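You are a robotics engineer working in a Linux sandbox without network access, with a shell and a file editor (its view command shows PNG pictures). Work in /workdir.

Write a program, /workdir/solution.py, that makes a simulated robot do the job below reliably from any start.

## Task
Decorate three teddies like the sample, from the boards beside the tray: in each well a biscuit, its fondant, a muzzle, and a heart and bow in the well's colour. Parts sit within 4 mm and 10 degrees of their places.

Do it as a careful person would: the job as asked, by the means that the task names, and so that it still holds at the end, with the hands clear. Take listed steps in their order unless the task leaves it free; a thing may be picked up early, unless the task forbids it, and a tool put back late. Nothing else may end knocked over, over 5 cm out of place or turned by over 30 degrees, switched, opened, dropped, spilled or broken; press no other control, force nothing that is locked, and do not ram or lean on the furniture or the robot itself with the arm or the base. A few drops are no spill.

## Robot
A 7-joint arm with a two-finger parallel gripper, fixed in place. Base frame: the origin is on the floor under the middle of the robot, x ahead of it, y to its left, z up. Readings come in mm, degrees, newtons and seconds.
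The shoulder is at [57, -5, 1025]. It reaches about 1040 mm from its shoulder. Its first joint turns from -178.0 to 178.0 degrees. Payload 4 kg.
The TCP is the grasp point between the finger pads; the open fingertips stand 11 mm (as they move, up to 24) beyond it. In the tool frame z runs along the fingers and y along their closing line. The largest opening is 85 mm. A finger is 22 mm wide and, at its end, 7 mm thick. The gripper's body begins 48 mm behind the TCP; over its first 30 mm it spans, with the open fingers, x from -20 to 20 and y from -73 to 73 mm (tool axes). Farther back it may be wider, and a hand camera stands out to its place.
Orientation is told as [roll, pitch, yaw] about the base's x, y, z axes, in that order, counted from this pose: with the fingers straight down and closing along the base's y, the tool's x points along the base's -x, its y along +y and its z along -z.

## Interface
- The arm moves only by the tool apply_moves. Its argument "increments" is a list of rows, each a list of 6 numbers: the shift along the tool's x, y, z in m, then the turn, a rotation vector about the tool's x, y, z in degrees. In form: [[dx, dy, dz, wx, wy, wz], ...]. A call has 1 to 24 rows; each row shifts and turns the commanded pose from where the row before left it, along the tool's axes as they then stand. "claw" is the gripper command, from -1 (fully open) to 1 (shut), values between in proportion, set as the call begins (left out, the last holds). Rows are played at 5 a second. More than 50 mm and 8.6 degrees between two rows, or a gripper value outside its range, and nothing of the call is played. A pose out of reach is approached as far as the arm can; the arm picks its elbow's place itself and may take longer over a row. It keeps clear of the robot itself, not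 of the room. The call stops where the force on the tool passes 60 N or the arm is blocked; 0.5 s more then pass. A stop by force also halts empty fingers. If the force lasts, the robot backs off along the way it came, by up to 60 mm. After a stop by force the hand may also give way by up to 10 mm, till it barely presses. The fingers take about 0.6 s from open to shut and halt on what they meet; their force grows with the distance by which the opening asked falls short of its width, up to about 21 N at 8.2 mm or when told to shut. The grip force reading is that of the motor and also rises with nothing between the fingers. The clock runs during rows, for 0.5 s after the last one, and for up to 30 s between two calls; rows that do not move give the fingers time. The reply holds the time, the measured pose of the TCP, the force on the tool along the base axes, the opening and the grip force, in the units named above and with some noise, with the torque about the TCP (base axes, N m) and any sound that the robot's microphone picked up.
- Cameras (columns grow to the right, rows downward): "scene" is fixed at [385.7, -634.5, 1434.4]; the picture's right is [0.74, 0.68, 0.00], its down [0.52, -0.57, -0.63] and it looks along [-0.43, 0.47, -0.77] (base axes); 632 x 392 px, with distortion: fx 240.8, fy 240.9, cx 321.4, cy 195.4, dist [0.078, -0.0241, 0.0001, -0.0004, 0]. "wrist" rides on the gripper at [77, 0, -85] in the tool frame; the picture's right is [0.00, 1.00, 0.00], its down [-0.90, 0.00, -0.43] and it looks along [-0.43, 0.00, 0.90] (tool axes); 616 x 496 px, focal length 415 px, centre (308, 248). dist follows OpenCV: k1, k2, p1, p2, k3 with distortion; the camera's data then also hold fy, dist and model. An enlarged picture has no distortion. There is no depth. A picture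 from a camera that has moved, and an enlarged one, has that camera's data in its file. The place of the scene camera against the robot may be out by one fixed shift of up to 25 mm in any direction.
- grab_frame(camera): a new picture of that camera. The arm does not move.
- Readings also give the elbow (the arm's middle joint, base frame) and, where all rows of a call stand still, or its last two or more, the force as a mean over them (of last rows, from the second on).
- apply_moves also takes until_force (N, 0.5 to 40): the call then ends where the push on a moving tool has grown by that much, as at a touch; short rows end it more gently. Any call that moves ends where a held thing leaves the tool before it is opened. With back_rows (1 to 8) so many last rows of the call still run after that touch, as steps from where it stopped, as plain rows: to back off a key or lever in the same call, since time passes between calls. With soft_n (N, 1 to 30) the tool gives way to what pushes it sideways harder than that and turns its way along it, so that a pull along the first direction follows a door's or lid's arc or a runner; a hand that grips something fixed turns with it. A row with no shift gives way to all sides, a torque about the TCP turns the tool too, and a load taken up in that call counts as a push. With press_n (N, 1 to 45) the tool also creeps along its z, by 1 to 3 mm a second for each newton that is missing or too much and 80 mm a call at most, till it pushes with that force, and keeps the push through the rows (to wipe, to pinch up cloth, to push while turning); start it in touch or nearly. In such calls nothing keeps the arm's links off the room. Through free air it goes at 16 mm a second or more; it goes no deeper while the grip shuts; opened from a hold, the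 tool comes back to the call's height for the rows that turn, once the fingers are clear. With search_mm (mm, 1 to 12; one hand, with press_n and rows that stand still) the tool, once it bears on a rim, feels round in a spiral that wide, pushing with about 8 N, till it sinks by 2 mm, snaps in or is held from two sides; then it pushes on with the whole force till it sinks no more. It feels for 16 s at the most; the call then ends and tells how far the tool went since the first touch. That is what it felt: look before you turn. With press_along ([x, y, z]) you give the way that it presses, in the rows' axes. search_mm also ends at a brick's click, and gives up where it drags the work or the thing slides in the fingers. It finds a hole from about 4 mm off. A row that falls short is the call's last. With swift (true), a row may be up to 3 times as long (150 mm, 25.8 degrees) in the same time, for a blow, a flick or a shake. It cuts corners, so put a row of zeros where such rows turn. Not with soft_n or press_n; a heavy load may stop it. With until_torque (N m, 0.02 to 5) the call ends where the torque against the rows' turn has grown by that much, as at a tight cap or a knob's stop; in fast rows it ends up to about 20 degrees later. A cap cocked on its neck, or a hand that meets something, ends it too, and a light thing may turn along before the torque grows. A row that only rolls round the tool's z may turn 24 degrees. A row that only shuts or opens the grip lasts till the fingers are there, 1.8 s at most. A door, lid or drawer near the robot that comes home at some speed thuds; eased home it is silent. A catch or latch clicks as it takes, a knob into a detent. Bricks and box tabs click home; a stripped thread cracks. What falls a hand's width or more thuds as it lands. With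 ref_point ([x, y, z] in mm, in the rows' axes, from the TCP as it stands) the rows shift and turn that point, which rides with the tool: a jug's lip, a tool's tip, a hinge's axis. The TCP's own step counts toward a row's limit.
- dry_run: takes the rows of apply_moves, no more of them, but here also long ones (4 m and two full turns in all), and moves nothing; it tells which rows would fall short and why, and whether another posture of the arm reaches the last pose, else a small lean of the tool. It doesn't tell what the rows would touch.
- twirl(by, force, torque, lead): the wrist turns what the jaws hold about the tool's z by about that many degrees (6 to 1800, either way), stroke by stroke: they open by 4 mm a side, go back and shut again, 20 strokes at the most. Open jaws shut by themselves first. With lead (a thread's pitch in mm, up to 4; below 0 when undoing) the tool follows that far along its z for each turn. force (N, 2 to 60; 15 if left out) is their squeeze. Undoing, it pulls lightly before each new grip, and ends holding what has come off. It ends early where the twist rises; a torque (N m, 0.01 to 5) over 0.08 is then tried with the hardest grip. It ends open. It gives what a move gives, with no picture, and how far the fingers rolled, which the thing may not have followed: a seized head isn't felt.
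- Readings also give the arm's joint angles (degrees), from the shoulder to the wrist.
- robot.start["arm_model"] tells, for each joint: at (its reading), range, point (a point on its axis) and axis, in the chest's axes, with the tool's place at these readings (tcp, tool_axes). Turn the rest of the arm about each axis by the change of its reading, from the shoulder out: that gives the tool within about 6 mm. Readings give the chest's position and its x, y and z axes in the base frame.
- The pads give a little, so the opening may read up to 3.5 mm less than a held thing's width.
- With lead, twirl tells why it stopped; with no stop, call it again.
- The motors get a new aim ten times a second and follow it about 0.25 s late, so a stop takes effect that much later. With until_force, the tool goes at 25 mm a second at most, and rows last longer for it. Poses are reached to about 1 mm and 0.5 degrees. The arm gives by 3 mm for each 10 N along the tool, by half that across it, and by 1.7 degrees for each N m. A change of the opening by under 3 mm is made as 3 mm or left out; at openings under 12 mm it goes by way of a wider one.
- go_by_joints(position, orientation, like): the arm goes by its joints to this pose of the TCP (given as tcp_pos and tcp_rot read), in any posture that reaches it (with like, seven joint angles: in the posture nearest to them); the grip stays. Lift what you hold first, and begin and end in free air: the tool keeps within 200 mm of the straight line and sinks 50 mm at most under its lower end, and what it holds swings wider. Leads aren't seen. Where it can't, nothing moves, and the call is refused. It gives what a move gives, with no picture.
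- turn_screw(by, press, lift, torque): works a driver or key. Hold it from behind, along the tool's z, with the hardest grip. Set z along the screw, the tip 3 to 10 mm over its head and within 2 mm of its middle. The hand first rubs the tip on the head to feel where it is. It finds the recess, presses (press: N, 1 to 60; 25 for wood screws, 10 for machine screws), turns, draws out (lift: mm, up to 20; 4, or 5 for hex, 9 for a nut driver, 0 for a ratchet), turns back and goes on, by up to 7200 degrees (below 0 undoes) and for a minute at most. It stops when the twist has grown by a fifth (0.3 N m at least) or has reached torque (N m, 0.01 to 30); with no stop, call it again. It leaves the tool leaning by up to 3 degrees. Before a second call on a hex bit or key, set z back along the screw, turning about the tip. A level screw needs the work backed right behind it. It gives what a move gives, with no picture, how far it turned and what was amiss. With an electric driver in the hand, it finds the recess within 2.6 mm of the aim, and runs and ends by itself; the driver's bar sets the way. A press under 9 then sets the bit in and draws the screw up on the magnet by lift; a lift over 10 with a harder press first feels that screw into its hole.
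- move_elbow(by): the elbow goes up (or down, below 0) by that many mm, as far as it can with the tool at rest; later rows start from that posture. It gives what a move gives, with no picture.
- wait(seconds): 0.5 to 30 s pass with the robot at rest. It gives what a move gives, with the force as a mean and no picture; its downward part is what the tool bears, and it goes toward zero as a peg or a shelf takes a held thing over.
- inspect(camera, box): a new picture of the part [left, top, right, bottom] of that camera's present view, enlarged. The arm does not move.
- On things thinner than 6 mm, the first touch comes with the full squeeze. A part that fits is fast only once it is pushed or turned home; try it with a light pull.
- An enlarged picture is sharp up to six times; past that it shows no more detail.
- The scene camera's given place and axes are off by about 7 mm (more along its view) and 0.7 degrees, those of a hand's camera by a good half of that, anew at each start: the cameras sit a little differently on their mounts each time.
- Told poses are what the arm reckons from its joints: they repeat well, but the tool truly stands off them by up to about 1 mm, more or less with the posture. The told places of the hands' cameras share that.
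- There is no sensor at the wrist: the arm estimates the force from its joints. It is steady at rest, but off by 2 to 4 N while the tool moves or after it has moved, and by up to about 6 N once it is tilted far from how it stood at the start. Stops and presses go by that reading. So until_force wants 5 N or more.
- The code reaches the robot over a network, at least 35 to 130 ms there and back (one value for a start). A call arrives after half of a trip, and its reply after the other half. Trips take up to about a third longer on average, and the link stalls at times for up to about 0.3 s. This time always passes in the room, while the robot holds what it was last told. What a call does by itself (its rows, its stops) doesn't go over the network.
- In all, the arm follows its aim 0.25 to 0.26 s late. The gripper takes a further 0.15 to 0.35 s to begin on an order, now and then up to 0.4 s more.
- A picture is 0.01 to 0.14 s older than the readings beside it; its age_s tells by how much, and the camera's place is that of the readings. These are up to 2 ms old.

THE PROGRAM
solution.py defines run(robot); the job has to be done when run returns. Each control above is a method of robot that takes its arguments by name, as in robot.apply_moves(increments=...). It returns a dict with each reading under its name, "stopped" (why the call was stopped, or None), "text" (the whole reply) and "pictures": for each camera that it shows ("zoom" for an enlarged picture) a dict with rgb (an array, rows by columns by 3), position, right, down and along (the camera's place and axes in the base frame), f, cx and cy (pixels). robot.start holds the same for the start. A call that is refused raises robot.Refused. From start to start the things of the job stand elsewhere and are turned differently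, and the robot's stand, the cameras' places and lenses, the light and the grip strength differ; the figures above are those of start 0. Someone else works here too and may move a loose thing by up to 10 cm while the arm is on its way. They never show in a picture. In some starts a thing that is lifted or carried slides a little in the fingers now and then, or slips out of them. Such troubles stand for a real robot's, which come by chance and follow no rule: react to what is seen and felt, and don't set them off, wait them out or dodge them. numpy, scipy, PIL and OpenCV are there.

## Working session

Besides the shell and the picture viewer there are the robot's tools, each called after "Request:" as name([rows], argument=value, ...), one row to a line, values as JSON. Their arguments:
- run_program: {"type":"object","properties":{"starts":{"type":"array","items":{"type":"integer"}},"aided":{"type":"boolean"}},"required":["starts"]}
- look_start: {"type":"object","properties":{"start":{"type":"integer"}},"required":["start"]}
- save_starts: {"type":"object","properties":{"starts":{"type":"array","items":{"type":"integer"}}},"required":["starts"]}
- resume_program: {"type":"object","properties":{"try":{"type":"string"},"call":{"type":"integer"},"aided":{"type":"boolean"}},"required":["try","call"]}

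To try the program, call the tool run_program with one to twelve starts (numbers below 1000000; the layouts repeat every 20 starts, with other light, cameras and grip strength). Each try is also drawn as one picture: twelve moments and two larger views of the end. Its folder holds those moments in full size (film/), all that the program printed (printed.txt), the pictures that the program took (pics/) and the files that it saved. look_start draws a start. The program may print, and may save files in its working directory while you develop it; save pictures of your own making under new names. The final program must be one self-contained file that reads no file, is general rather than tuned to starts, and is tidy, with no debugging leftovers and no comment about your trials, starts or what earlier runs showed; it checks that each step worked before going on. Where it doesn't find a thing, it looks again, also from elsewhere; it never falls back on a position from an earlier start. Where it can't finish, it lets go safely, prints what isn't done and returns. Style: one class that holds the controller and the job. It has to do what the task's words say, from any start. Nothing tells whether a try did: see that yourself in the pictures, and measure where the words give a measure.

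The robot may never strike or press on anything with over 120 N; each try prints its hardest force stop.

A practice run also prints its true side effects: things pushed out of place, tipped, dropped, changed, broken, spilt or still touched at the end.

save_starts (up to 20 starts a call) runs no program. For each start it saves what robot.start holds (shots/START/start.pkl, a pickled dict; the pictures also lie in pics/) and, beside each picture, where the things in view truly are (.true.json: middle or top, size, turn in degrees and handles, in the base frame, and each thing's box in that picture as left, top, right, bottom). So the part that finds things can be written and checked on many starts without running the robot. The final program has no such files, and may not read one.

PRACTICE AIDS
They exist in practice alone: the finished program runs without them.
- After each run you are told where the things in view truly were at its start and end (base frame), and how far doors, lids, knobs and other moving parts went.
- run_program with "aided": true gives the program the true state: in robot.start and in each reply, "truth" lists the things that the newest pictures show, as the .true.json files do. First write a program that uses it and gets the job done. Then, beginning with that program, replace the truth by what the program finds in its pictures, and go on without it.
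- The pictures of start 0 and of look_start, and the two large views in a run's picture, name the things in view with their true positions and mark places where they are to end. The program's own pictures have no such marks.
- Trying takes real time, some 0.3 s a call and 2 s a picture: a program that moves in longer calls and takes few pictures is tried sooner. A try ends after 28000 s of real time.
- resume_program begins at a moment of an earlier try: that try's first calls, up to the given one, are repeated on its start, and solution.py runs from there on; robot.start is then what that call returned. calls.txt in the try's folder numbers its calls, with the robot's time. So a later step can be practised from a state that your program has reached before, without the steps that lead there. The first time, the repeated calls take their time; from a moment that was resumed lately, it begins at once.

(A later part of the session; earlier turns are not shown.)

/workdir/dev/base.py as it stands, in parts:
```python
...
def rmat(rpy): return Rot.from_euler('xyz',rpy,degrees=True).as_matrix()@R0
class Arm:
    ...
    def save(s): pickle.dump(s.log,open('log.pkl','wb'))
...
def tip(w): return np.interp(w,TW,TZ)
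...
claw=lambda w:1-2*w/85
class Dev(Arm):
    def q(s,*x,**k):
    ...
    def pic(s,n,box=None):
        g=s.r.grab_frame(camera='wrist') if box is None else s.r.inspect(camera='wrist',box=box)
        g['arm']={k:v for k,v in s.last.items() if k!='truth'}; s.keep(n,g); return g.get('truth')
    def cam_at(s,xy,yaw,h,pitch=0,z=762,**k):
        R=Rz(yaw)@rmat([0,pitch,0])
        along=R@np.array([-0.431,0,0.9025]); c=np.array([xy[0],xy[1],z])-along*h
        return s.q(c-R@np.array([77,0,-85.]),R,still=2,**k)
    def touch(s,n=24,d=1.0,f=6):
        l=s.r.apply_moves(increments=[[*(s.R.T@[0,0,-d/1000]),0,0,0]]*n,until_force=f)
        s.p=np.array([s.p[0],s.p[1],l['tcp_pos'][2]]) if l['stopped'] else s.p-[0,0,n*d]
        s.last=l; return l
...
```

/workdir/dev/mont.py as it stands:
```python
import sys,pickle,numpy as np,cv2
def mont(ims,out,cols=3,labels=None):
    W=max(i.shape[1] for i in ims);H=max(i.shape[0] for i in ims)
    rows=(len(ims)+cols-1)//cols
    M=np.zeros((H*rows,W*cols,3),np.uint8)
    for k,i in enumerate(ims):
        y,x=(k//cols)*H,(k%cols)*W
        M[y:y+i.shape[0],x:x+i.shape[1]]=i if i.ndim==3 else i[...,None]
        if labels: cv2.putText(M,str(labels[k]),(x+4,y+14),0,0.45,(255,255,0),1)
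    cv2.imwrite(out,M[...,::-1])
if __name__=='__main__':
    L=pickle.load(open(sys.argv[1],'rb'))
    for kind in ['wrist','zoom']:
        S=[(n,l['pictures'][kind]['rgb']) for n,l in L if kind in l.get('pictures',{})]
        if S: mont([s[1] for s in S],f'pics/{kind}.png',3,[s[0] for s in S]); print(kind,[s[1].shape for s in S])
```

View /workdir/pics/zoom.png

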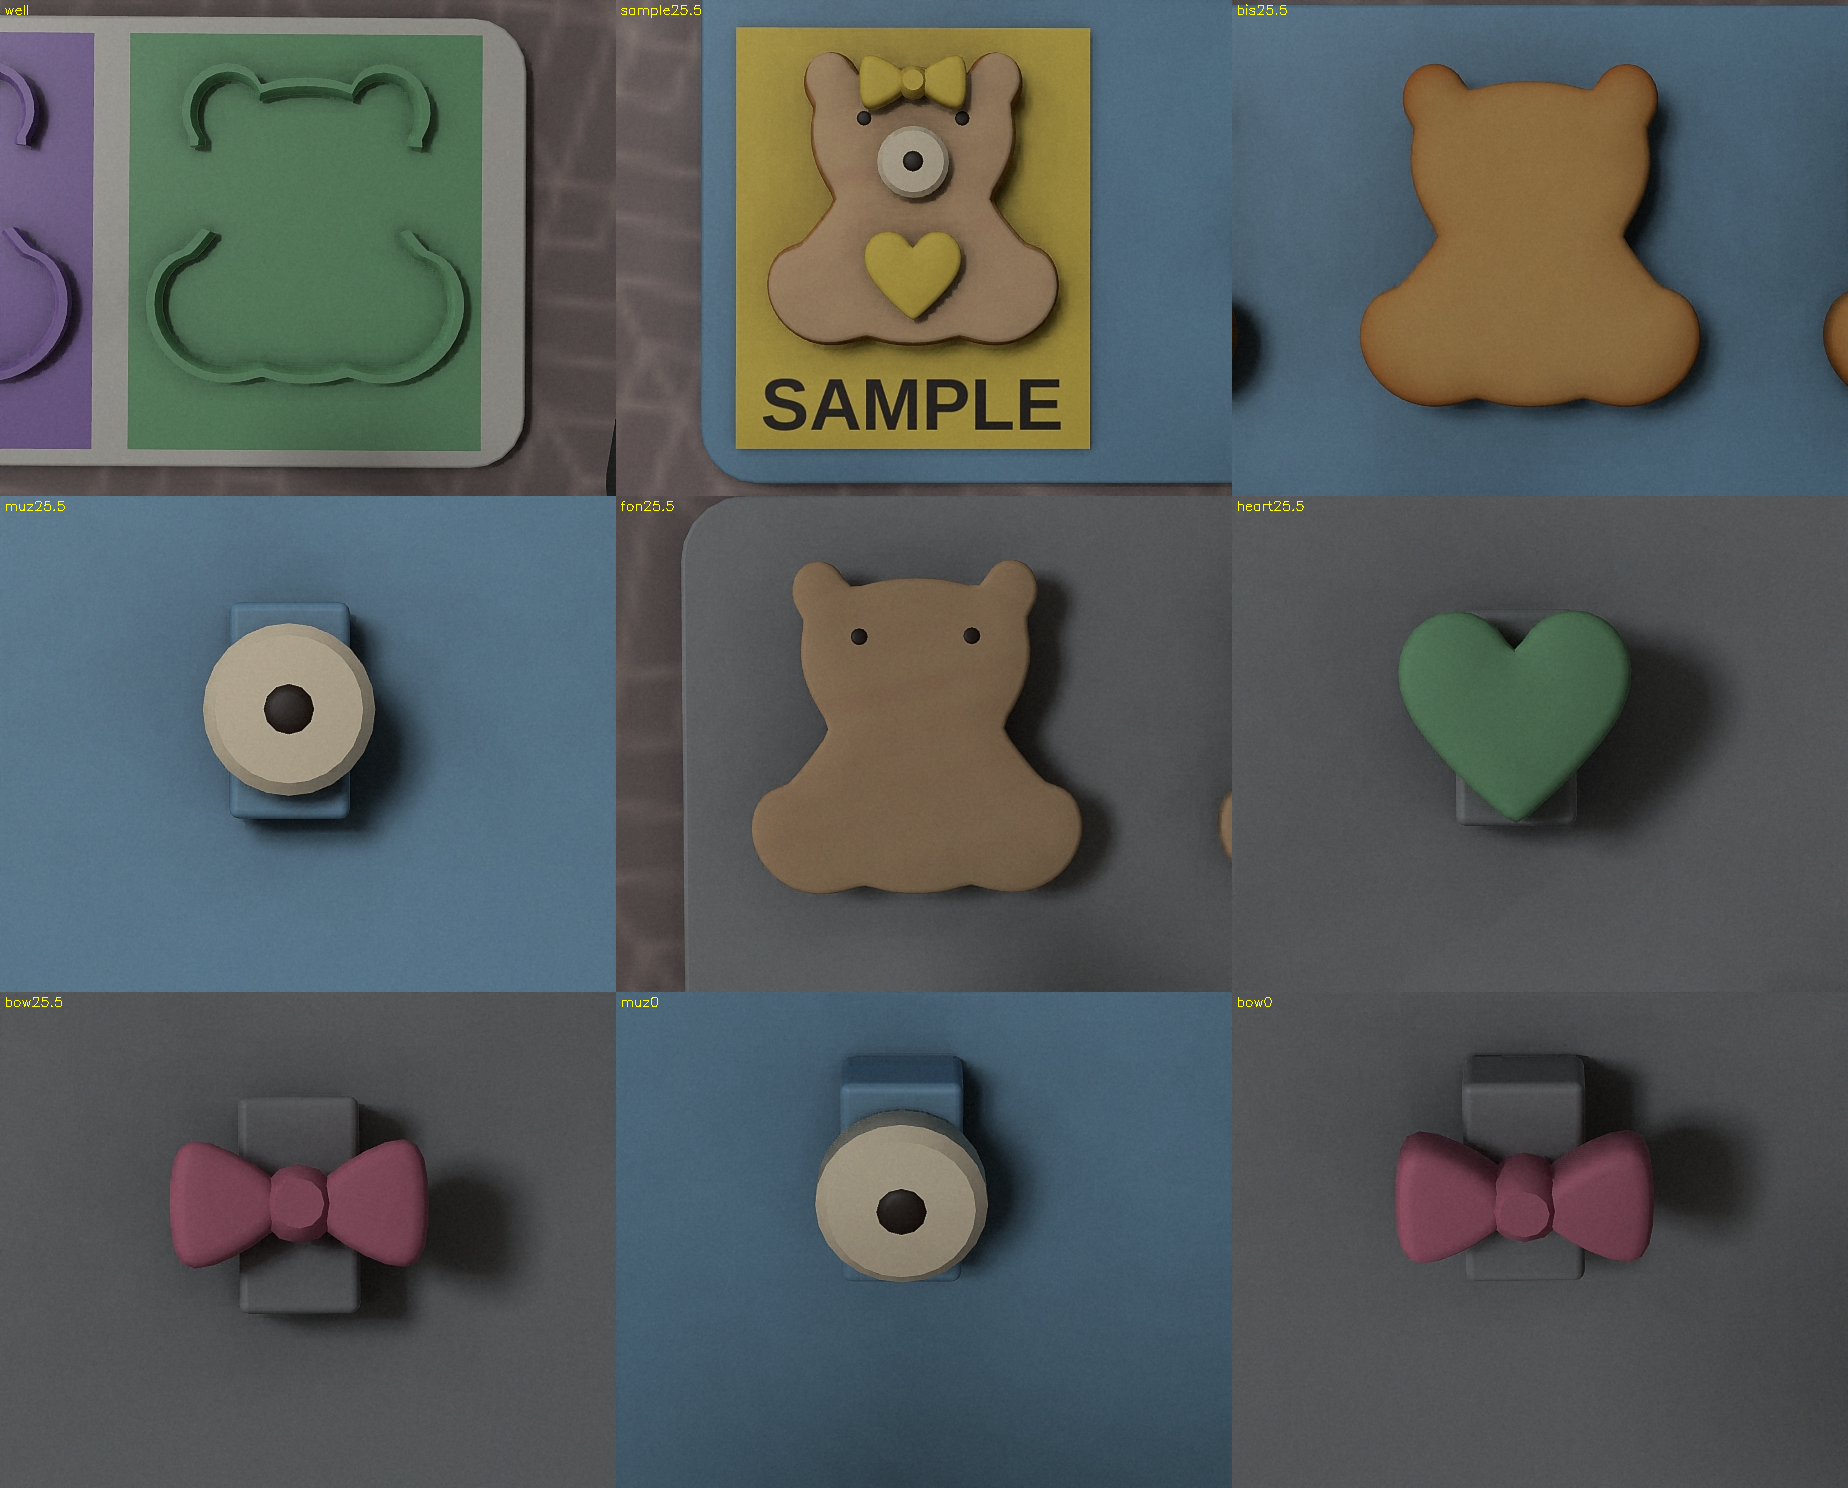

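```bash
cd /workdir; cat > dev/geo.py <<'E'
import pickle,sys,numpy as np,cv2
from scipy.spatial.transform import Rotation as Rot
from scipy.optimize import least_squares
from scipy.ndimage import map_coordinates
def Rz(a): return Rot.from_euler('z',a,degrees=True).as_matrix()
def cam(p,cal):
    A=np.array([p['right'],p['down'],p['along']]).T
    A=Rot.from_matrix(A).as_matrix()
    return np.array(p['position'])+A@cal[:3], A@Rot.from_rotvec(cal[3:],degrees=True).as_matrix()
def proj(p,cal,P):
    o,A=cam(p,cal); q=(P-o)@A
    return q[...,:2]/q[...,2:]*p['f']+[p['cx'],p['cy']]
def samp(im,uv,off=0.5):
    return np.stack([map_coordinates(im[...,c],[uv[...,1]-off,uv[...,0]-off],order=1,mode='nearest') for c in range(3)],-1)
L=pickle.load(open('runs/008_start19/log.pkl','rb'))
pics=[list(l['pictures'].values())[0] for n,l in L if n in('tray','well')]
def pts(g):
    P=[];N=[]
    t=np.linspace(-0.42,0.42,25)[:,None]
    for k in range(3):
        x0,x1=g[2*k:2*k+2]; y0,y1=-g[6],g[6]
        C=np.array([[x0,y0],[x1,y0],[x1,y1],[x0,y1]])
        for i,n in enumerate([(0,-1),(1,0),(0,1),(-1,0)]):
            a,b=C[i],C[(i+1)%4]; P.append((a+b)/2+t*(b-a)); N.append(np.tile(n,(len(t),1)))
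    P=np.vstack(P);N=np.vstack(N)
    return np.c_[P,np.zeros(len(P))],np.c_[N,np.zeros(len(P))]
x=np.r_[np.zeros(6),473,365,755,-41,-124,-46,-39,39,46,124,46]
def world(x):
    P,N=pts(x[10:]); R=Rz(x[9]); return P@R.T+x[6:9],N@R.T
def measure(x,rad):
    P,N=world(x); obs=[]
    s=np.arange(-rad,rad+.01,0.1)
    for p in pics:
        im=cv2.GaussianBlur(p['rgb'].astype(np.float32),(0,0),0.7*p['f']/415)
        uv=proj(p,x[:6],P[:,None]+s[None,:,None]*N[:,None]); c=samp(im,uv)
        sat=(c.max(-1)-c.min(-1)); g=-np.gradient(sat,axis=1); j=g.argmax(1)
        w=np.maximum(g-0.5*g.max(1,keepdims=True),0)*(abs(np.arange(len(s))-j[:,None])<10)
        d=(w*s).sum(1)/(w.sum(1)+1e-9)
        u=proj(p,x[:6],P+d[:,None]*N)
        ok=(c.mean(-1).min(1)>45)&(uv.min((1,2))>2)&(uv[...,0].max(1)<614)&(uv[...,1].max(1)<494)&(g.max(1)>0.8)
        obs.append((ok,u))
    return obs
def res(x,obs):
    P,N=world(x); T=np.cross([0,0,1],N); r=[]
    for p,(ok,u) in zip(pics,obs):
        a=proj(p,x[:6],P); t=proj(p,x[:6],P+T)-a; t/=np.linalg.norm(t,axis=1)[:,None]
        r.append((((u-a)[:,0]*t[:,1]-(u-a)[:,1]*t[:,0])*415/p['f'])[ok])
    return r
if __name__=='__main__':
  for rad in (6,4,2.5,1.5,1.5):
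    obs=measure(x,rad)
    x=least_squares(lambda x:np.r_[np.concatenate(res(x,obs)),(x[12]+x[13])*10],x,loss='soft_l1',f_scale=0.5).x
    print(x.round(2),[round(float(np.median(abs(r))),2) for r in res(x,obs)])
  np.save('dev/x19.npy',x)
E
python3 dev/geo.py
```

```text
[ 4.4000e-01  3.3300e+00 -1.0380e+01  1.4000e-01  1.5000e-01  4.0000e-02
  4.7287e+02  3.6496e+02  7.5534e+02 -4.1410e+01 -1.2515e+02 -4.7110e+01
 -3.8980e+01  3.8980e+01  4.7300e+01  1.2497e+02  4.5930e+01] [0.14, 0.13, 0.43, 0.15, 0.13, 0.08, 0.23, 0.14, 0.18, 0.07, 0.09]
[ 4.7000e-01  2.9500e+00 -1.0310e+01  6.0000e-02  1.4000e-01  2.0000e-02
  4.7287e+02  3.6496e+02  7.5525e+02 -4.1390e+01 -1.2514e+02 -4.7110e+01
 -3.8990e+01  3.8990e+01  4.7310e+01  1.2491e+02  4.5950e+01] [0.16, 0.14, 0.41, 0.13, 0.14, 0.09, 0.21, 0.15, 0.18, 0.12, 0.11]
[ 4.6000e-01  2.9600e+00 -1.0300e+01  6.0000e-02  1.4000e-01  2.0000e-02
  4.7287e+02  3.6496e+02  7.5525e+02 -4.1390e+01 -1.2514e+02 -4.7110e+01
 -3.8990e+01  3.8990e+01  4.7310e+01  1.2491e+02  4.5950e+01] [0.16, 0.14, 0.41, 0.13, 0.13, 0.08, 0.2, 0.15, 0.18, 0.12, 0.11]
[ 4.7000e-01  2.9600e+00 -1.0300e+01  6.0000e-02  1.4000e-01  2.0000e-02
  4.7287e+02  3.6496e+02  7.5524e+02 -4.1390e+01 -1.2514e+02 -4.7110e+01
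 -3.8990e+01  3.8990e+01  4.7310e+01  1.2492e+02  4.5950e+01] [0.16, 0.14, 0.41, 0.13, 0.13, 0.09, 0.2, 0.15, 0.18, 0.12, 0.11]
[ 4.7000e-01  2.9600e+00 -1.0300e+01  6.0000e-02  1.4000e-01  2.0000e-02
  4.7287e+02  3.6496e+02  7.5524e+02 -4.1390e+01 -1.2514e+02 -4.7110e+01
 -3.8990e+01  3.8990e+01  4.7310e+01  1.2492e+02  4.5950e+01] [0.16, 0.14, 0.41, 0.13, 0.13, 0.09, 0.2, 0.15, 0.18, 0.12, 0.11]
```

```bash
cd /workdir; cat > dev/geo2.py <<'E'
import sys; sys.path.insert(0,'dev')
from geo import *
from mont import mont
np.set_printoptions(suppress=True,linewidth=200)
x=np.load('dev/x19.npy'); cal=x[:6]; dz=x[8]-755
D={n:l for n,l in L}
def ortho(p,c,yaw,z,half,res=0.1):
    g=np.arange(-half,half+1e-6,res); X,Y=np.meshgrid(g,-g)
    P=np.stack([X,Y,0*X],-1)@Rz(yaw).T+[c[0],c[1],z+dz]
    return samp(p['rgb'].astype(np.float32),proj(p,cal,P))
def outline(mask,half,res=0.1):
    m=cv2.morphologyEx(mask.astype(np.uint8),cv2.MORPH_OPEN,np.ones((3,3)))
    cs,_=cv2.findContours(m,cv2.RETR_EXTERNAL,cv2.CHAIN_APPROX_NONE)
    mid=mask.shape[0]/2
    c=max([c for c in cs if cv2.pointPolygonTest(c,(mid,mid),False)>=0],key=cv2.contourArea)[:,0].astype(float)
    return np.c_[c[:,0]*res-half,half-c[:,1]*res]
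def sym(c):
    from scipy.spatial import cKDTree
    def tf(v): return (c-[v[0],0])@Rz(v[1])[:2,:2]
    v=least_squares(lambda v:cKDTree(tf(v)).query(tf(v)*[-1,1])[0],[c[:,0].mean(),0.1],diff_step=1e-2,x_scale=[1,1]).x
    from scipy.optimize import minimize
    v=minimize(lambda v:np.mean(cKDTree(tf(v)).query(tf(v)*[-1,1])[0]**2),v,method='Nelder-Mead',options=dict(initial_simplex=v+np.array([[0,0],[.3,0],[0,1]]))).x
    o=tf(v); y0=(o[:,1].max()+o[:,1].min())/2
    return o-[0,y0],v,y0
def half_poly(o,eps):
    from scipy.spatial import cKDTree
    o2=(o+(o*[-1,1])[cKDTree(o*[-1,1]).query(o)[1]])/2
    i=np.argmin(abs(o2[:,0])+1000*(o2[:,1]<0)); o2=np.roll(o2,-i,0)
    if o2[20,0]<0: o2=o2[::-1]
    j=np.argmin(abs(o2[:,0])+1000*(o2[:,1]>0)); h=o2[:j+1]
    return cv2.approxPolyDP(h.astype(np.float32),eps,False)[:,0].astype(float).round(1)
out={}
for n,c,yaw,z,half,f in [('bis',(253,577),-39,765.5,36,lambda i:i[...,0]>i[...,2]+12),('fon',(667,170),-50,764,36,lambda i:i[...,0]>i[...,2]+16),
   ('heart',(645,70),-50,764.5,14,lambda i:i[...,1]>i[...,0]+10),('bow',(597,81),-50,764.3,14,lambda i:i[...,0]>i[...,1]+16),('muz',(226,473),-39,764.5,14,lambda i:i[...,0]>i[...,2]+5)]:
    im=ortho(D[n+'25.5']['pictures']['zoom'],c,yaw,z,half); o,v,y0=sym(outline(f(im),half)); out[n]=o
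    h=half_poly(o,0.12 if half>20 else 0.08)
    m=cv2.moments(o.astype(np.float32))
    print(n,v.round(2),round(y0,2),np.ptp(o,axis=0).round(2),'cy',round(m['m01']/m['m00'],2),len(h)); print([tuple(map(float,q)) for q in h])
    if n=='fon':
        k,lab,st,ce=cv2.connectedComponentsWithStats((im.max(-1)<55).astype(np.uint8))
        print([((np.array([ce[i][0]*.1-half,half-ce[i][1]*.1])-[v[0],y0]).round(2),st[i,4]) for i in range(1,k) if 300<st[i,4]<1200])
pickle.dump(out,open('dev/outl.pkl','wb'))
ims=[]
for k,(n,l) in enumerate([e for e in L if e[0]=='well']):
    im=ortho(l['pictures']['zoom'],x[6:9]+Rz(x[9])@[86*(k-1),0,0],x[9],759,42,0.125)
    im=np.clip(im*1.7,0,255).astype(np.uint8).copy()
    o=out['bis']+[0,3]
    cv2.polylines(im,[np.round(np.c_[(o[:,0]+42)*8,(42-o[:,1])*8]).astype(np.int32)],True,(255,255,255),1)
    ims.append(im)
mont(ims,'pics/a.png',3)
p=D['sample25.5']['pictures']['zoom']
im=ortho(p,(131,554),-39,763.3,46); i=im; o,v,y0=sym(outline((i[...,2]>0.52*i[...,0])&(i[...,0]>1.15*i[...,1]),46)); print('sample fondant',v,y0,np.ptp(o,axis=0))
for n,z,f in [('yellow',766.5,lambda i:(i[...,2]<0.5*i[...,1])&(i[...,1]>70)),('dots',765,lambda i:i.max(-1)<60),('nose',768.5,lambda i:i.max(-1)<60)]:
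    i=ortho(p,(131,554),-39,z,46); k,lab,st,ce=cv2.connectedComponentsWithStats(cv2.morphologyEx(f(i).astype(np.uint8),cv2.MORPH_OPEN,np.ones((9,9))))
    print(n,[(np.array([(s[0]+s[2]/2)*.1-46-v[0],46-(s[1]+s[3]/2)*.1-y0]).round(1),s[2:4]/10) for s in st[1:] if 300<s[4]<40000 and s[1]<700])
E
python3 dev/geo2.py
```

```text
bis [-0.47 -0.13] -0.32 [60.   60.37] cy -2.7 49
[(0.1, 27.1), (3.7, 27.0), (6.6, 26.6), (9.3, 25.9), (10.7, 25.8), (11.1, 26.0), (12.6, 28.2), (13.9, 29.3), (15.4, 30.0), (16.4, 30.2), (18.6, 30.0), (20.4, 29.0), (21.5, 27.7), (22.1, 26.5), (22.4, 25.3), (22.5, 23.2), (22.2, 21.9), (20.7, 18.9), (20.7, 17.6), (21.2, 14.2), (21.2, 12.4), (20.9, 10.2), (19.7, 6.2), (18.8, 4.2), (17.0, 1.1), (16.5, -0.1), (18.2, -2.9), (21.6, -7.3), (23.3, -8.9), (26.6, -10.4), (27.6, -11.2), (28.5, -12.3), (29.3, -13.9), (29.9, -16.0), (30.0, -18.3), (29.9, -19.5), (29.1, -22.1), (28.3, -23.7), (27.1, -25.3), (25.6, -26.9), (24.3, -27.9), (21.6, -29.3), (19.1, -29.9), (16.2, -30.1), (13.4, -29.8), (10.9, -29.1), (9.2, -28.8), (4.5, -29.9), (0.0, -30.2)]
fon [-0.19  0.48] -0.58 [58.02 58.46] cy -2.84 43
[(0.1, 26.2), (4.9, 25.8), (9.5, 24.8), (11.1, 24.8), (12.1, 25.7), (13.5, 27.6), (14.4, 28.4), (15.8, 29.0), (16.8, 29.2), (18.5, 28.9), (19.7, 28.2), (20.5, 27.3), (21.4, 25.3), (21.6, 23.8), (21.2, 21.8), (19.7, 18.9), (20.2, 14.1), (20.0, 10.5), (18.7, 6.4), (17.4, 3.7), (16.0, 1.4), (15.6, -0.4), (16.4, -2.2), (21.2, -8.4), (22.6, -9.7), (25.9, -11.1), (26.8, -11.8), (27.9, -13.1), (28.5, -14.4), (29.0, -16.2), (29.0, -18.6), (28.4, -21.2), (27.0, -23.9), (24.7, -26.4), (23.4, -27.4), (21.0, -28.5), (18.4, -29.1), (16.3, -29.1), (14.3, -28.9), (10.6, -28.0), (9.0, -27.9), (4.8, -28.9), (0.0, -29.2)]
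[(array([-10.24,  25.56]), np.int32(536)), (array([ 9.83, 16.01]), np.int32(619)), (array([-9.95, 15.84]), np.int32(615)), (array([ -8.66, -28.83]), np.int32(730))]
heart [-0.14  0.36] -1.14 [19.11 17.33] cy 1.26 19
[(0.2, 5.6), (1.5, 7.2), (2.7, 8.1), (3.6, 8.5), (4.6, 8.6), (6.1, 8.5), (7.4, 7.9), (8.3, 7.2), (8.8, 6.5), (9.4, 5.2), (9.6, 4.1), (9.5, 2.3), (9.1, 1.0), (8.6, -0.0), (7.7, -1.4), (5.3, -4.3), (4.1, -5.5), (0.8, -8.4), (0.0, -8.7)]
bow [-0.43  0.53] -1.3 [21.22 10.36] cy -0.02 23
[(0.1, 3.2), (1.3, 2.9), (2.3, 2.3), (4.7, 3.9), (7.0, 4.9), (8.3, 5.2), (8.8, 5.2), (9.3, 5.0), (9.8, 4.6), (10.4, 3.2), (10.6, 1.6), (10.6, -1.4), (10.5, -1.5), (10.5, -2.3), (10.3, -3.7), (9.8, -4.7), (8.9, -5.1), (8.0, -5.1), (6.9, -4.9), (4.0, -3.5), (2.3, -2.3), (1.6, -2.8), (0.0, -3.2)]
muz [-0.4   0.06] 0.4 [14. 14.] cy 0.03 15
[(0.1, 7.0), (1.5, 6.9), (2.2, 6.7), (3.5, 6.1), (5.1, 4.9), (6.1, 3.6), (6.8, 1.9), (7.0, 0.5), (7.0, -0.5), (6.8, -1.8), (6.2, -3.3), (4.9, -5.0), (3.4, -6.1), (1.8, -6.8), (0.0, -7.0)]
sample fondant [-0.506935   -0.26870325] 7.8402785050603825 [58.30967631 58.88189279]
yellow [(array([-17.7,  31.1]), array([3.2, 4.3])), (array([-13.8,  32.1]), array([2.7, 2.3])), (array([-7.1, 32. ]), array([2.9, 2.4])), (array([-4.3, 23.3]), array([12.7, 10.7])), (array([  0.1, -15.7]), array([19.1, 17.2]))]
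dots [(array([21.1, 18.8]), array([2.6, 5. ])), (array([ 1.7, 19.5]), array([3.4, 1.8])), (array([10.1, 17.4]), array([2.9, 5.9])), (array([-3.8, 18.5]), array([6. , 3.3])), (array([-9.6, 15.8]), array([2.3, 2.7])), (array([0.2, 7.2]), array([3.7, 3.8])), (array([18.3,  3.1]), array([5.1, 9.7])), (array([4.5, 1.9]), array([6.7, 6. ])), (array([  5.8, -19.3]), array([ 9.3, 11.2])), (array([ 25.6, -25.7]), array([6.6, 7. ])), (array([-10.2, -29. ]), array([3.8, 1.8])), (array([  8. , -29.1]), array([3.8, 1.7]))]
nose [(array([20.8, 18.2]), array([2.5, 4.9])), (array([ 1.8, 18.9]), array([3.1, 1.9])), (array([ 9.9, 16.9]), array([2.8, 5.7])), (array([-3.8, 18. ]), array([5.8, 3.2])), (array([-9.4, 15.4]), array([2.3, 2.6])), (array([0.2, 6.9]), array([3.7, 3.8])), (array([17.9,  2.8]), array([5. , 9.5])), (array([4.9, 1.8]), array([5.7, 5.8])), (array([  5.8, -19.1]), array([ 9. , 10.9])), (array([ 24.5, -25.7]), array([7.9, 7.4])), (array([-10. , -28.7]), array([3.6, 1.8])), (array([  7.9, -28.7]), array([3.7, 1.8]))]
```

View /workdir/pics/a.png

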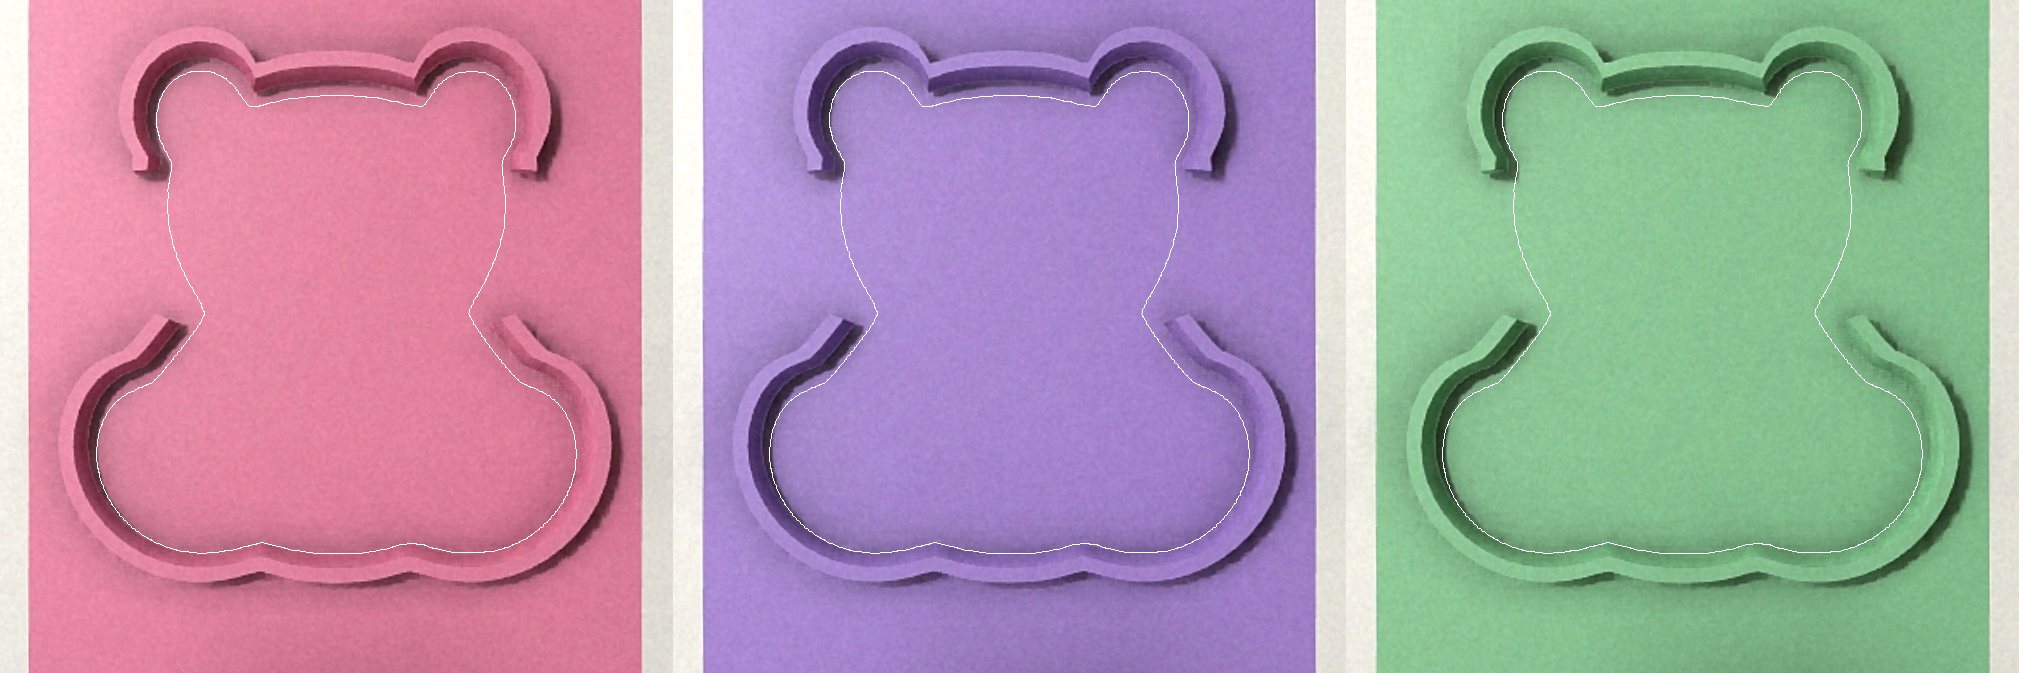

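```bash
cd /workdir; cat > dev/explore5.py <<'E'
def run(robot):
    a=Dev(robot); DZ=0.6
    a.q([500,300,950],[0,0,-135])
    def near(n,c):
        T=[t for t in a.last['truth'] if t['name']==n]
        return min(T,key=lambda t:np.linalg.norm(np.array(t['centre'][:2])-c[:2])) if T else None
    def st(t): return (t['centre'][:2],t['yaw'],t['tilt'],t['foot_top_z']) if t else None
    def trial(n,c,yc,w,edge,ask,base=762,to=None,tilt=0,sh=0):
        t=near(n,c)
        if t is None or t['tilt']>5: print('skip',n,st(t)); return c
        c=np.array(t['centre'],float); yaw=t['yaw']; R=Rz(yaw-90)@rmat([0,tilt,0])
        p=c+Rz(yaw)@[0,yc,0]; p[2]=base+edge+DZ; p=p+R@[sh,0,-tip(w)]
        a.q(p+[0,0,25],R,claw=claw(w+10)); l0=a.q(p,R,step=10,still=2)
        l1=a.q(p,R,claw=claw(ask),still=5)
        a.q(p+[0,0,20],R,step=10); a.q(p+[-60,60,20],R,step=30); l2=a.q(p+[0,0,20],R,step=30)
        t2=near(n,c)
        if to is not None: p=p+Rz(yaw)@[to[0],to[1],0]; a.q(p+[0,0,20],R); p[2]+=to[2]; c=c+Rz(yaw)@[to[0],to[1],0]
        a.q(p,R,step=6,still=2); a.q(p,R,claw=claw(w+8),still=5); a.q(p+[0,0,25],R,step=12)
        print(n[-7:],'t',tilt,'edge',edge,'(%.1f)'%(edge+l0['tcp_pos'][2]-(p[2]-(to[2] if to else 0))),'ask',ask,'w',l1['width'],l1['gripper_force'],'dz %.1f'%(l1['tcp_pos'][2]-l0['tcp_pos'][2]),'|',l2['width'],l2['gripper_force'],'held',st(t2),'after',st(near(n,c)))
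        return c
    a.cam_at((681,74),-140,280,25.5); a.pic('db')
    for n,c,yc,w,to in [('fondant teddy cover',(667,170),10,41,(30,-55,-6)),('tummy heart',(645,70),3,19,(0,25,-6)),('sugar bow',(597,81),0,21,(0,30,-6))]:
        c=np.array(c,float)
        for edge,ask in [(-2,w-8),(-2,w-3),(-2,0),(-1,w-8),(-1,w-3),(0,w-3),(0,w-8),(1,w-3)]: c=trial(n,c,yc,w,edge,ask)
        if n[0]=='f':
            for edge,ask in [(-2,w-8),(-1,w-3)]: c=trial(n,c,yc,w,edge,ask,tilt=15,sh=3)
            continue
        c=trial(n,c,yc,w,-1,w-8,to=to)
        for edge,ask in [(0.3,w-3),(0.3,w-8),(-0.5,w-3),(-0.5,w-8)]: c=trial(n,c,yc,w,edge,ask,base=755)
    n='fondant teddy cover'; c=trial(n,np.array([667,170.]),10,41,-2,33,to=(82+30,-47-70-10,-5)) if 0 else None
    a.cam_at((220,537),-130,280,25.5); a.pic('bb')
    for n,c,yc,w in [('bare teddy biscuit',(316,525),8,43),('sugar muzzle',(226,473),0,14)]:
        c=np.array(c,float)
        for edge,ask in [(0,w-8),(0,w-3),(1,w-8),(1,w-3),(2,w-8),(2,w-3)]: c=trial(n,c,yc,w,edge,ask)
E
cat dev/base.py dev/explore5.py > solution.py
```

```text
(no output)
```

Request:
run_program(starts=[19], aided=true)

```text
start 19: the program ran to its end; ended at 444 s after 267 calls; force stops 0; side effects: td fondant0 broken; td heart2 broken; picture: runs/009_start19/film.png
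truly, at the start (base frame, mm): teddy tray middle [473.0, 365.0, 754.0], turned -41.0 degrees; bare teddy biscuit middle [189.0, 629.0, 765.0], turned -39.0 degrees; fondant teddy cover middle [667.0, 170.0, 764.0], turned -50.0 degrees; sugar muzzle middle [192.0, 502.0, 764.0], turned -39.0 degrees; bare teddy biscuit middle [253.0, 577.0, 765.0], turned -39.0 degrees; fondant teddy cover middle [720.0, 108.0, 764.0], turned -50.0 degrees; sugar muzzle middle [226.0, 473.0, 764.0], turned -39.0 degrees; bare teddy biscuit middle [316.0, 525.0, 765.0], turned -39.0 degrees; fondant teddy cover middle [773.0, 45.0, 764.0], turned -50.0 degrees; sugar muzzle middle [261.0, 445.0, 764.0], turned -39.0 degrees; biscuit board middle [220.0, 537.0, 756.0], turned -39.0 degrees; sample teddy middle [131.0, 554.0, 763.0], turned -39.0 degrees
truly, at the end (base frame, mm): teddy tray middle [473.0, 365.0, 754.0], turned -41.0 degrees; bare teddy biscuit middle [189.0, 629.0, 765.0], turned -39.0 degrees; fondant teddy cover middle [639.0, 207.0, 756.0], turned -42.0 degrees; sugar muzzle middle [146.0, 507.0, 762.0], turned -160.0 degrees; bare teddy biscuit middle [253.0, 577.0, 765.0], turned -39.0 degrees; fondant teddy cover middle [720.0, 108.0, 764.0], turned -50.0 degrees; sugar muzzle middle [226.0, 473.0, 764.0], turned -39.0 degrees; bare teddy biscuit middle [317.0, 524.0, 765.0], turned -39.0 degrees; fondant teddy cover middle [773.0, 45.0, 764.0], turned -50.0 degrees; sugar muzzle middle [261.0, 445.0, 764.0], turned -39.0 degrees; biscuit board middle [220.0, 537.0, 756.0], turned -39.0 degrees; sample teddy middle [131.0, 554.0, 763.0], turned -39.0 degrees; fondant bear middle [344.0, 649.0, 758.0]; fondant bear middle [296.0, 695.0, 758.0]; rolling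 board middle [311.0, 771.0, 753.0], turned -45.0 degrees; rolled fondant sheet middle [398.0, 737.0, 758.0]
truly, parts that move: pink gift box lid turns from 0 (shut) to 125 (open) degrees: -0 at the start, -0 to -0 on the way, -0 at the end; kitchen scale tare button slides from 0 (shut) to 2 (open) mm: -0 at the start, -0 to -0 on the way, -0 at the end
-2 (-1.4) ask 18 w 19.7 4.7 dz 0.2 | 18.0 0.1 held ([595.0, 84.0], -45.0, 2, [762.0, 768.0]) after ([592.0, 86.0], -49.0, 69, [755.0, 776.0])
skip sugar bow ([592.0, 86.0], -49.0, 69, [755.0, 776.0])
skip sugar bow ([592.0, 86.0], -49.0, 69, [755.0, 776.0])
skip sugar bow ([592.0, 86.0], -49.0, 69, [755.0, 776.0])
skip sugar bow ([592.0, 86.0], -49.0, 69, [755.0, 776.0])
skip sugar bow ([592.0, 86.0], -49.0, 69, [755.0, 776.0])
skip sugar bow ([592.0, 86.0], -49.0, 69, [755.0, 776.0])
skip sugar bow ([592.0, 86.0], -49.0, 69, [755.0, 776.0])
skip sugar bow ([592.0, 86.0], -49.0, 69, [755.0, 776.0])
skip sugar bow ([592.0, 86.0], -49.0, 69, [755.0, 776.0])
skip sugar bow ([592.0, 86.0], -49.0, 69, [755.0, 776.0])
skip sugar bow ([592.0, 86.0], -49.0, 69, [755.0, 776.0])
biscuit t 0 edge 0 (0.0) ask 35 w 40.9 21.4 dz 0.4 | 40.9 21.3 held ([316.0, 525.0], -40.0, 0, [782.0, 788.0]) after ([316.0, 525.0], -40.0, 0, [762.0, 768.0])
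biscuit t 0 edge 0 (0.0) ask 40 w 41.5 4.4 dz 0.2 | 41.5 4.3 held ([317.0, 525.0], -40.0, 0, [782.0, 788.0]) after ([316.0, 525.0], -40.0, 0, [762.0, 768.0])
biscuit t 0 edge 1 (0.7) ask 35 w 40.9 21.8 dz 0.5 | 40.9 21.8 held ([316.0, 525.0], -40.0, 0, [782.0, 788.0]) after ([316.0, 525.0], -40.0, 0, [762.0, 768.0])
biscuit t 0 edge 1 (1.4) ask 40 w 41.5 4.8 dz 0.1 | 41.5 4.9 held ([316.0, 525.0], -40.0, 0, [782.0, 788.0]) after ([317.0, 525.0], -40.0, 0, [762.0, 768.0])
biscuit t 0 edge 2 (2.2) ask 35 w 40.9 22.1 dz 0.3 | 40.9 21.4 held ([317.0, 525.0], -40.0, 0, [782.0, 788.0]) after ([317.0, 525.0], -40.0, 0, [762.0, 768.0])
biscuit t 0 edge 2 (1.6) ask 40 w 41.5 5.3 dz 0.2 | 41.5 5.5 held ([317.0, 524.0], -39.0, 0, [782.0, 788.0]) after ([317.0, 524.0], -39.0, 0, [762.0, 768.0])
 muzzle t 0 edge 0 (-0.1) ask 6 w 11.9 20.6 dz 0.1 | 11.9 20.1 held ([192.0, 501.0], -39.0, 0, [782.0, 787.0]) after ([192.0, 502.0], -39.0, 0, [762.0, 767.0])
 muzzle t 0 edge 0 (-0.4) ask 11 w 12.8 4.4 dz 0.3 | 12.8 4.2 held ([192.0, 502.0], -39.0, 0, [783.0, 788.0]) after ([191.0, 501.0], -39.0, 0, [762.0, 767.0])
 muzzle t 0 edge 1 (0.5) ask 6 w 11.9 21.8 dz 0.1 | 11.9 21.9 held ([192.0, 501.0], -39.0, 0, [782.0, 787.0]) after ([191.0, 501.0], -39.0, 0, [762.0, 767.0])
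 muzzle t 0 edge 1 (0.8) ask 11 w 12.5 4.7 dz 0.1 | 10.7 0.1 held ([146.0, 507.0], -160.0, 90, [753.0, 771.0]) after ([146.0, 507.0], -160.0, 90, [753.0, 771.0])
skip sugar muzzle ([146.0, 507.0], -160.0, 90, [753.0, 771.0])
skip sugar muzzle ([146.0, 507.0], -160.0, 90, [753.0, 771.0])
```

```bash
cd /workdir; head -32 runs/009_start19/printed.txt | sed 's/\.0\b//g'
```

```text
y cover t 0 edge -2 (-1.1) ask 33 w 38 20.5 dz 0.5 | 38 19.7 held ([667, 169], -50, 0, [781, 785]) after ([667, 170], -50, 0, [762, 766])
y cover t 0 edge -2 (-1.9) ask 38 w 39.7 5.2 dz 0.3 | 39.7 4.8 held ([667, 169], -50, 0, [782, 786]) after ([668, 170], -50, 0, [762, 766])
y cover t 0 edge -2 (-0.9) ask 0 w 31.3 32.3 dz 1.3 | 30.7 32 held ([667, 168], -50, 1, [780, 784]) after ([667, 169], -50, 0, [762, 766])
y cover t 0 edge -1 (-0.2) ask 33 w 33.1 0.7 dz 0.2 | 32.8 0 held ([639, 207], -42, 12, [748, 765]) after ([639, 207], -42, 12, [748, 765])
skip fondant teddy cover ([639, 207], -42, 12, [748, 765])
skip fondant teddy cover ([639, 207], -42, 12, [748, 765])
skip fondant teddy cover ([639, 207], -42, 12, [748, 765])
skip fondant teddy cover ([639, 207], -42, 12, [748, 765])
skip fondant teddy cover ([639, 207], -42, 12, [748, 765])
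skip fondant teddy cover ([639, 207], -42, 12, [748, 765])
y heart t 0 edge -2 (-1.7) ask 11 w 16.5 22.3 dz 0.3 | 16.5 22.6 held ([645, 70], -49, 0, [782, 786]) after ([645, 70], -50, 0, [762, 767])
y heart t 0 edge -2 (-1.3) ask 16 w 16.5 1.4 dz 0.2 | 16.5 1.9 held ([645, 70], -50, 0, [782, 786]) after ([645, 70], -50, 0, [762, 767])
y heart t 0 edge -2 (-1.6) ask 0 w 13.3 37.6 dz 0.5 | 13.3 37.3 held ([645, 70], -50, 0, [782, 787]) after ([645, 70], -50, 0, [762, 767])
y heart t 0 edge -1 (-0.1) ask 11 w 13.6 7.8 dz 0.2 | 13.6 8.2 held ([645, 70], -50, 0, [782, 786]) after ([645, 70], -50, 0, [762, 767])
y heart t 0 edge -1 (-0.2) ask 16 w 15.9 0 dz 0 | 15.9 0 held ([645, 70], -50, 0, [762, 767]) after ([645, 70], -50, 0, [762, 767])
y heart t 0 edge 0 (0.9) ask 16 w 15.9 0 dz 0.1 | 15.9 0.1 held ([645, 70], -50, 0, [762, 767]) after ([645, 70], -50, 0, [762, 767])
y heart t 0 edge 0 (1) ask 11 w 13.6 10.2 dz 0.2 | 13.6 11.1 held ([644, 70], -50, 0, [782, 786]) after ([645, 70], -50, 0, [762, 767])
y heart t 0 edge 1 (2.1) ask 16 w 15.9 0 dz 0 | 15.9 0 held ([645, 70], -50, 0, [762, 767]) after ([645, 70], -50, 0, [762, 767])
y heart t 0 edge -1 (-0.4) ask 11 w 13.6 8 dz 0.2 | 13.6 10.6 held ([645, 70], -50, 0, [782, 786]) after ([664, 86], -51, 0, [755, 760])
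y heart t 0 edge 0.3 (1.2) ask 16 w 15.9 0.1 dz 0 | 15.9 0.1 held ([664, 86], -51, 0, [755, 760]) after ([664, 86], -51, 0, [755, 760])
y heart t 0 edge 0.3 (1.2) ask 11 w 13.6 10.2 dz 0.1 | 13.6 10.2 held ([664, 86], -51, 0, [775, 779]) after ([664, 86], -51, 0, [755, 760])
y heart t 0 edge -0.5 (-0.1) ask 16 w 15.9 0.1 dz 0.2 | 15.9 0 held ([664, 86], -51, 0, [755, 760]) after ([664, 86], -51, 0, [755, 760])
y heart t 0 edge -0.5 (0.6) ask 11 w 13.6 10.7 dz -0.1 | 13.6 10.2 held ([664, 86], -51, 0, [775, 780]) after ([664, 86], -51, 0, [755, 760])
gar bow t 0 edge -2 (-1.7) ask 13 w 18.8 20.8 dz 0.3 | 18.8 20.6 held ([596, 80], -49, 1, [782, 787]) after ([596, 81], -49, 0, [762, 767])
SHORT [596.  81. 784.] [595.1, 80.5, 801.8] [24.9, 48.3, 28.7, 85.6, -26.6, 52.8, 53.1] stopped in row 1: the held thing left the tool; the commanded pose is now the measured one ["joints allow a turn about the tool's z of: [250, -180]", 'chest position: [-0.1, -0, 1024.8]'] ["joints allow a turn about the tool's z of", 'stopped in row 1']
gar bow t 0 edge -2 (-1.4) ask 18 w 19.7 4.7 dz 0.2 | 18 0.1 held ([595, 84], -45, 2, [762, 768]) after ([592, 86], -49, 69, [755, 776])
skip sugar bow ([592, 86], -49, 69, [755, 776])
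skip sugar bow ([592, 86], -49, 69, [755, 776])
skip sugar bow ([592, 86], -49, 69, [755, 776])
skip sugar bow ([592, 86], -49, 69, [755, 776])
skip sugar bow ([592, 86], -49, 69, [755, 776])
skip sugar bow ([592, 86], -49, 69, [755, 776])
```

```bash
cd /workdir; cat > dev/explore6.py <<'E'
def run(robot):
    a=Dev(robot)
    tr=[t for t in robot.start['truth'] if t['name']=='teddy tray'][0]; tc=np.array(tr['centre'],float)
    a.q([tc[0],tc[1],900],[0,0,-135],claw=claw(20)); a.q([tc[0],tc[1],790],[0,0,-135],step=20); DZ=a.touch()['tcp_pos'][2]-23.7-755; print('DZ',DZ)
    a.q([tc[0],tc[1],900],[0,0,-135])
    def near(n,c):
        T=[t for t in a.last['truth'] if t['name']==n]
        return min(T,key=lambda t:np.linalg.norm(np.array(t['centre'][:2])-c[:2])) if T else None
    def st(t): return '%d %d y%d t%d z%d'%(*t['centre'][:2],t['yaw'],t['tilt'],t['foot_top_z'][0]) if t else None
    def trial(n,c,yc,w,low,ask,tilt=0):
        t=near(n,c)
        if t is None or t['tilt']>5 or t['foot_top_z'][0]!=762: return c
        c=np.array(t['centre'],float); yaw=t['yaw']; R=Rz(yaw-90)@rmat([0,tilt,0])
        p=c+Rz(yaw)@[0,yc,0]; p[2]=762+low+DZ+11*np.sin(np.radians(tilt)); p=p+R@[0,0,-tip(w)]
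        a.q(p+[0,0,15],R,claw=claw(w+10)); l0=a.q(p-[0,0,.4],R,step=8,still=2)
        l1=a.q(a.p,R,claw=claw(ask),still=5)
        a.q(p+[0,0,10],R,step=10); l2=a.q(p+[0,0,10],R,still=5); t2=near(n,c)
        a.q(p,R,step=6,still=2); a.q(p,R,claw=claw(w+8),still=5); a.q(p+[0,0,25],R,step=12)
        print(n[-5:],'t',tilt,'low %.1f'%(low+l0['tcp_pos'][2]-p[2]),'ask',ask,'w',l1['width'],l1['gripper_force'],'dz %.1f'%(l1['tcp_pos'][2]-l0['tcp_pos'][2]),'|',l2['width'],l2['gripper_force'],'held',st(t2),'after',st(near(n,c)))
        return c
    a.cam_at((707,122),-129,280,25.5,claw=-1); a.pic('db')
    for n,c,yc,w,low in [('fondant teddy cover',(675,213),8,39.5,-1.5),('tummy heart',(673,111),1,17.7,-1),('sugar bow',(623,112),0,19.7,-1)]:
        c=np.array(c,float)
        for d in [1.5,3,1.5,4,1.5,5,1.5]: c=trial(n,c,yc,w,low,w-d)
    for yc,low,tilt in [(8,-3,15),(12,-3,15),(12,-2,15),(16,-2,15),(12,-3,22)]: trial('fondant teddy cover',np.array([803,111.]),yc,39.5,low,36.5,tilt)
    for yc in [14,18,3,0]: trial('fondant teddy cover',np.array([739,162.]),yc,39.5,-2,36.5,5)
    a.cam_at((285,543),-139,280,25.5); a.pic('bb')
    for yc,low,tilt in [(8,0,22),(12,0,22),(16,0,22),(12,1,15),(14,1.5,0),(18,1.5,0),(3,1.5,0)]: trial('bare teddy biscuit',np.array([324,577.]),yc,41.5,low,38.5,tilt)
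E
cat dev/base.py dev/explore6.py > solution.py
```

```text
(no output)
```

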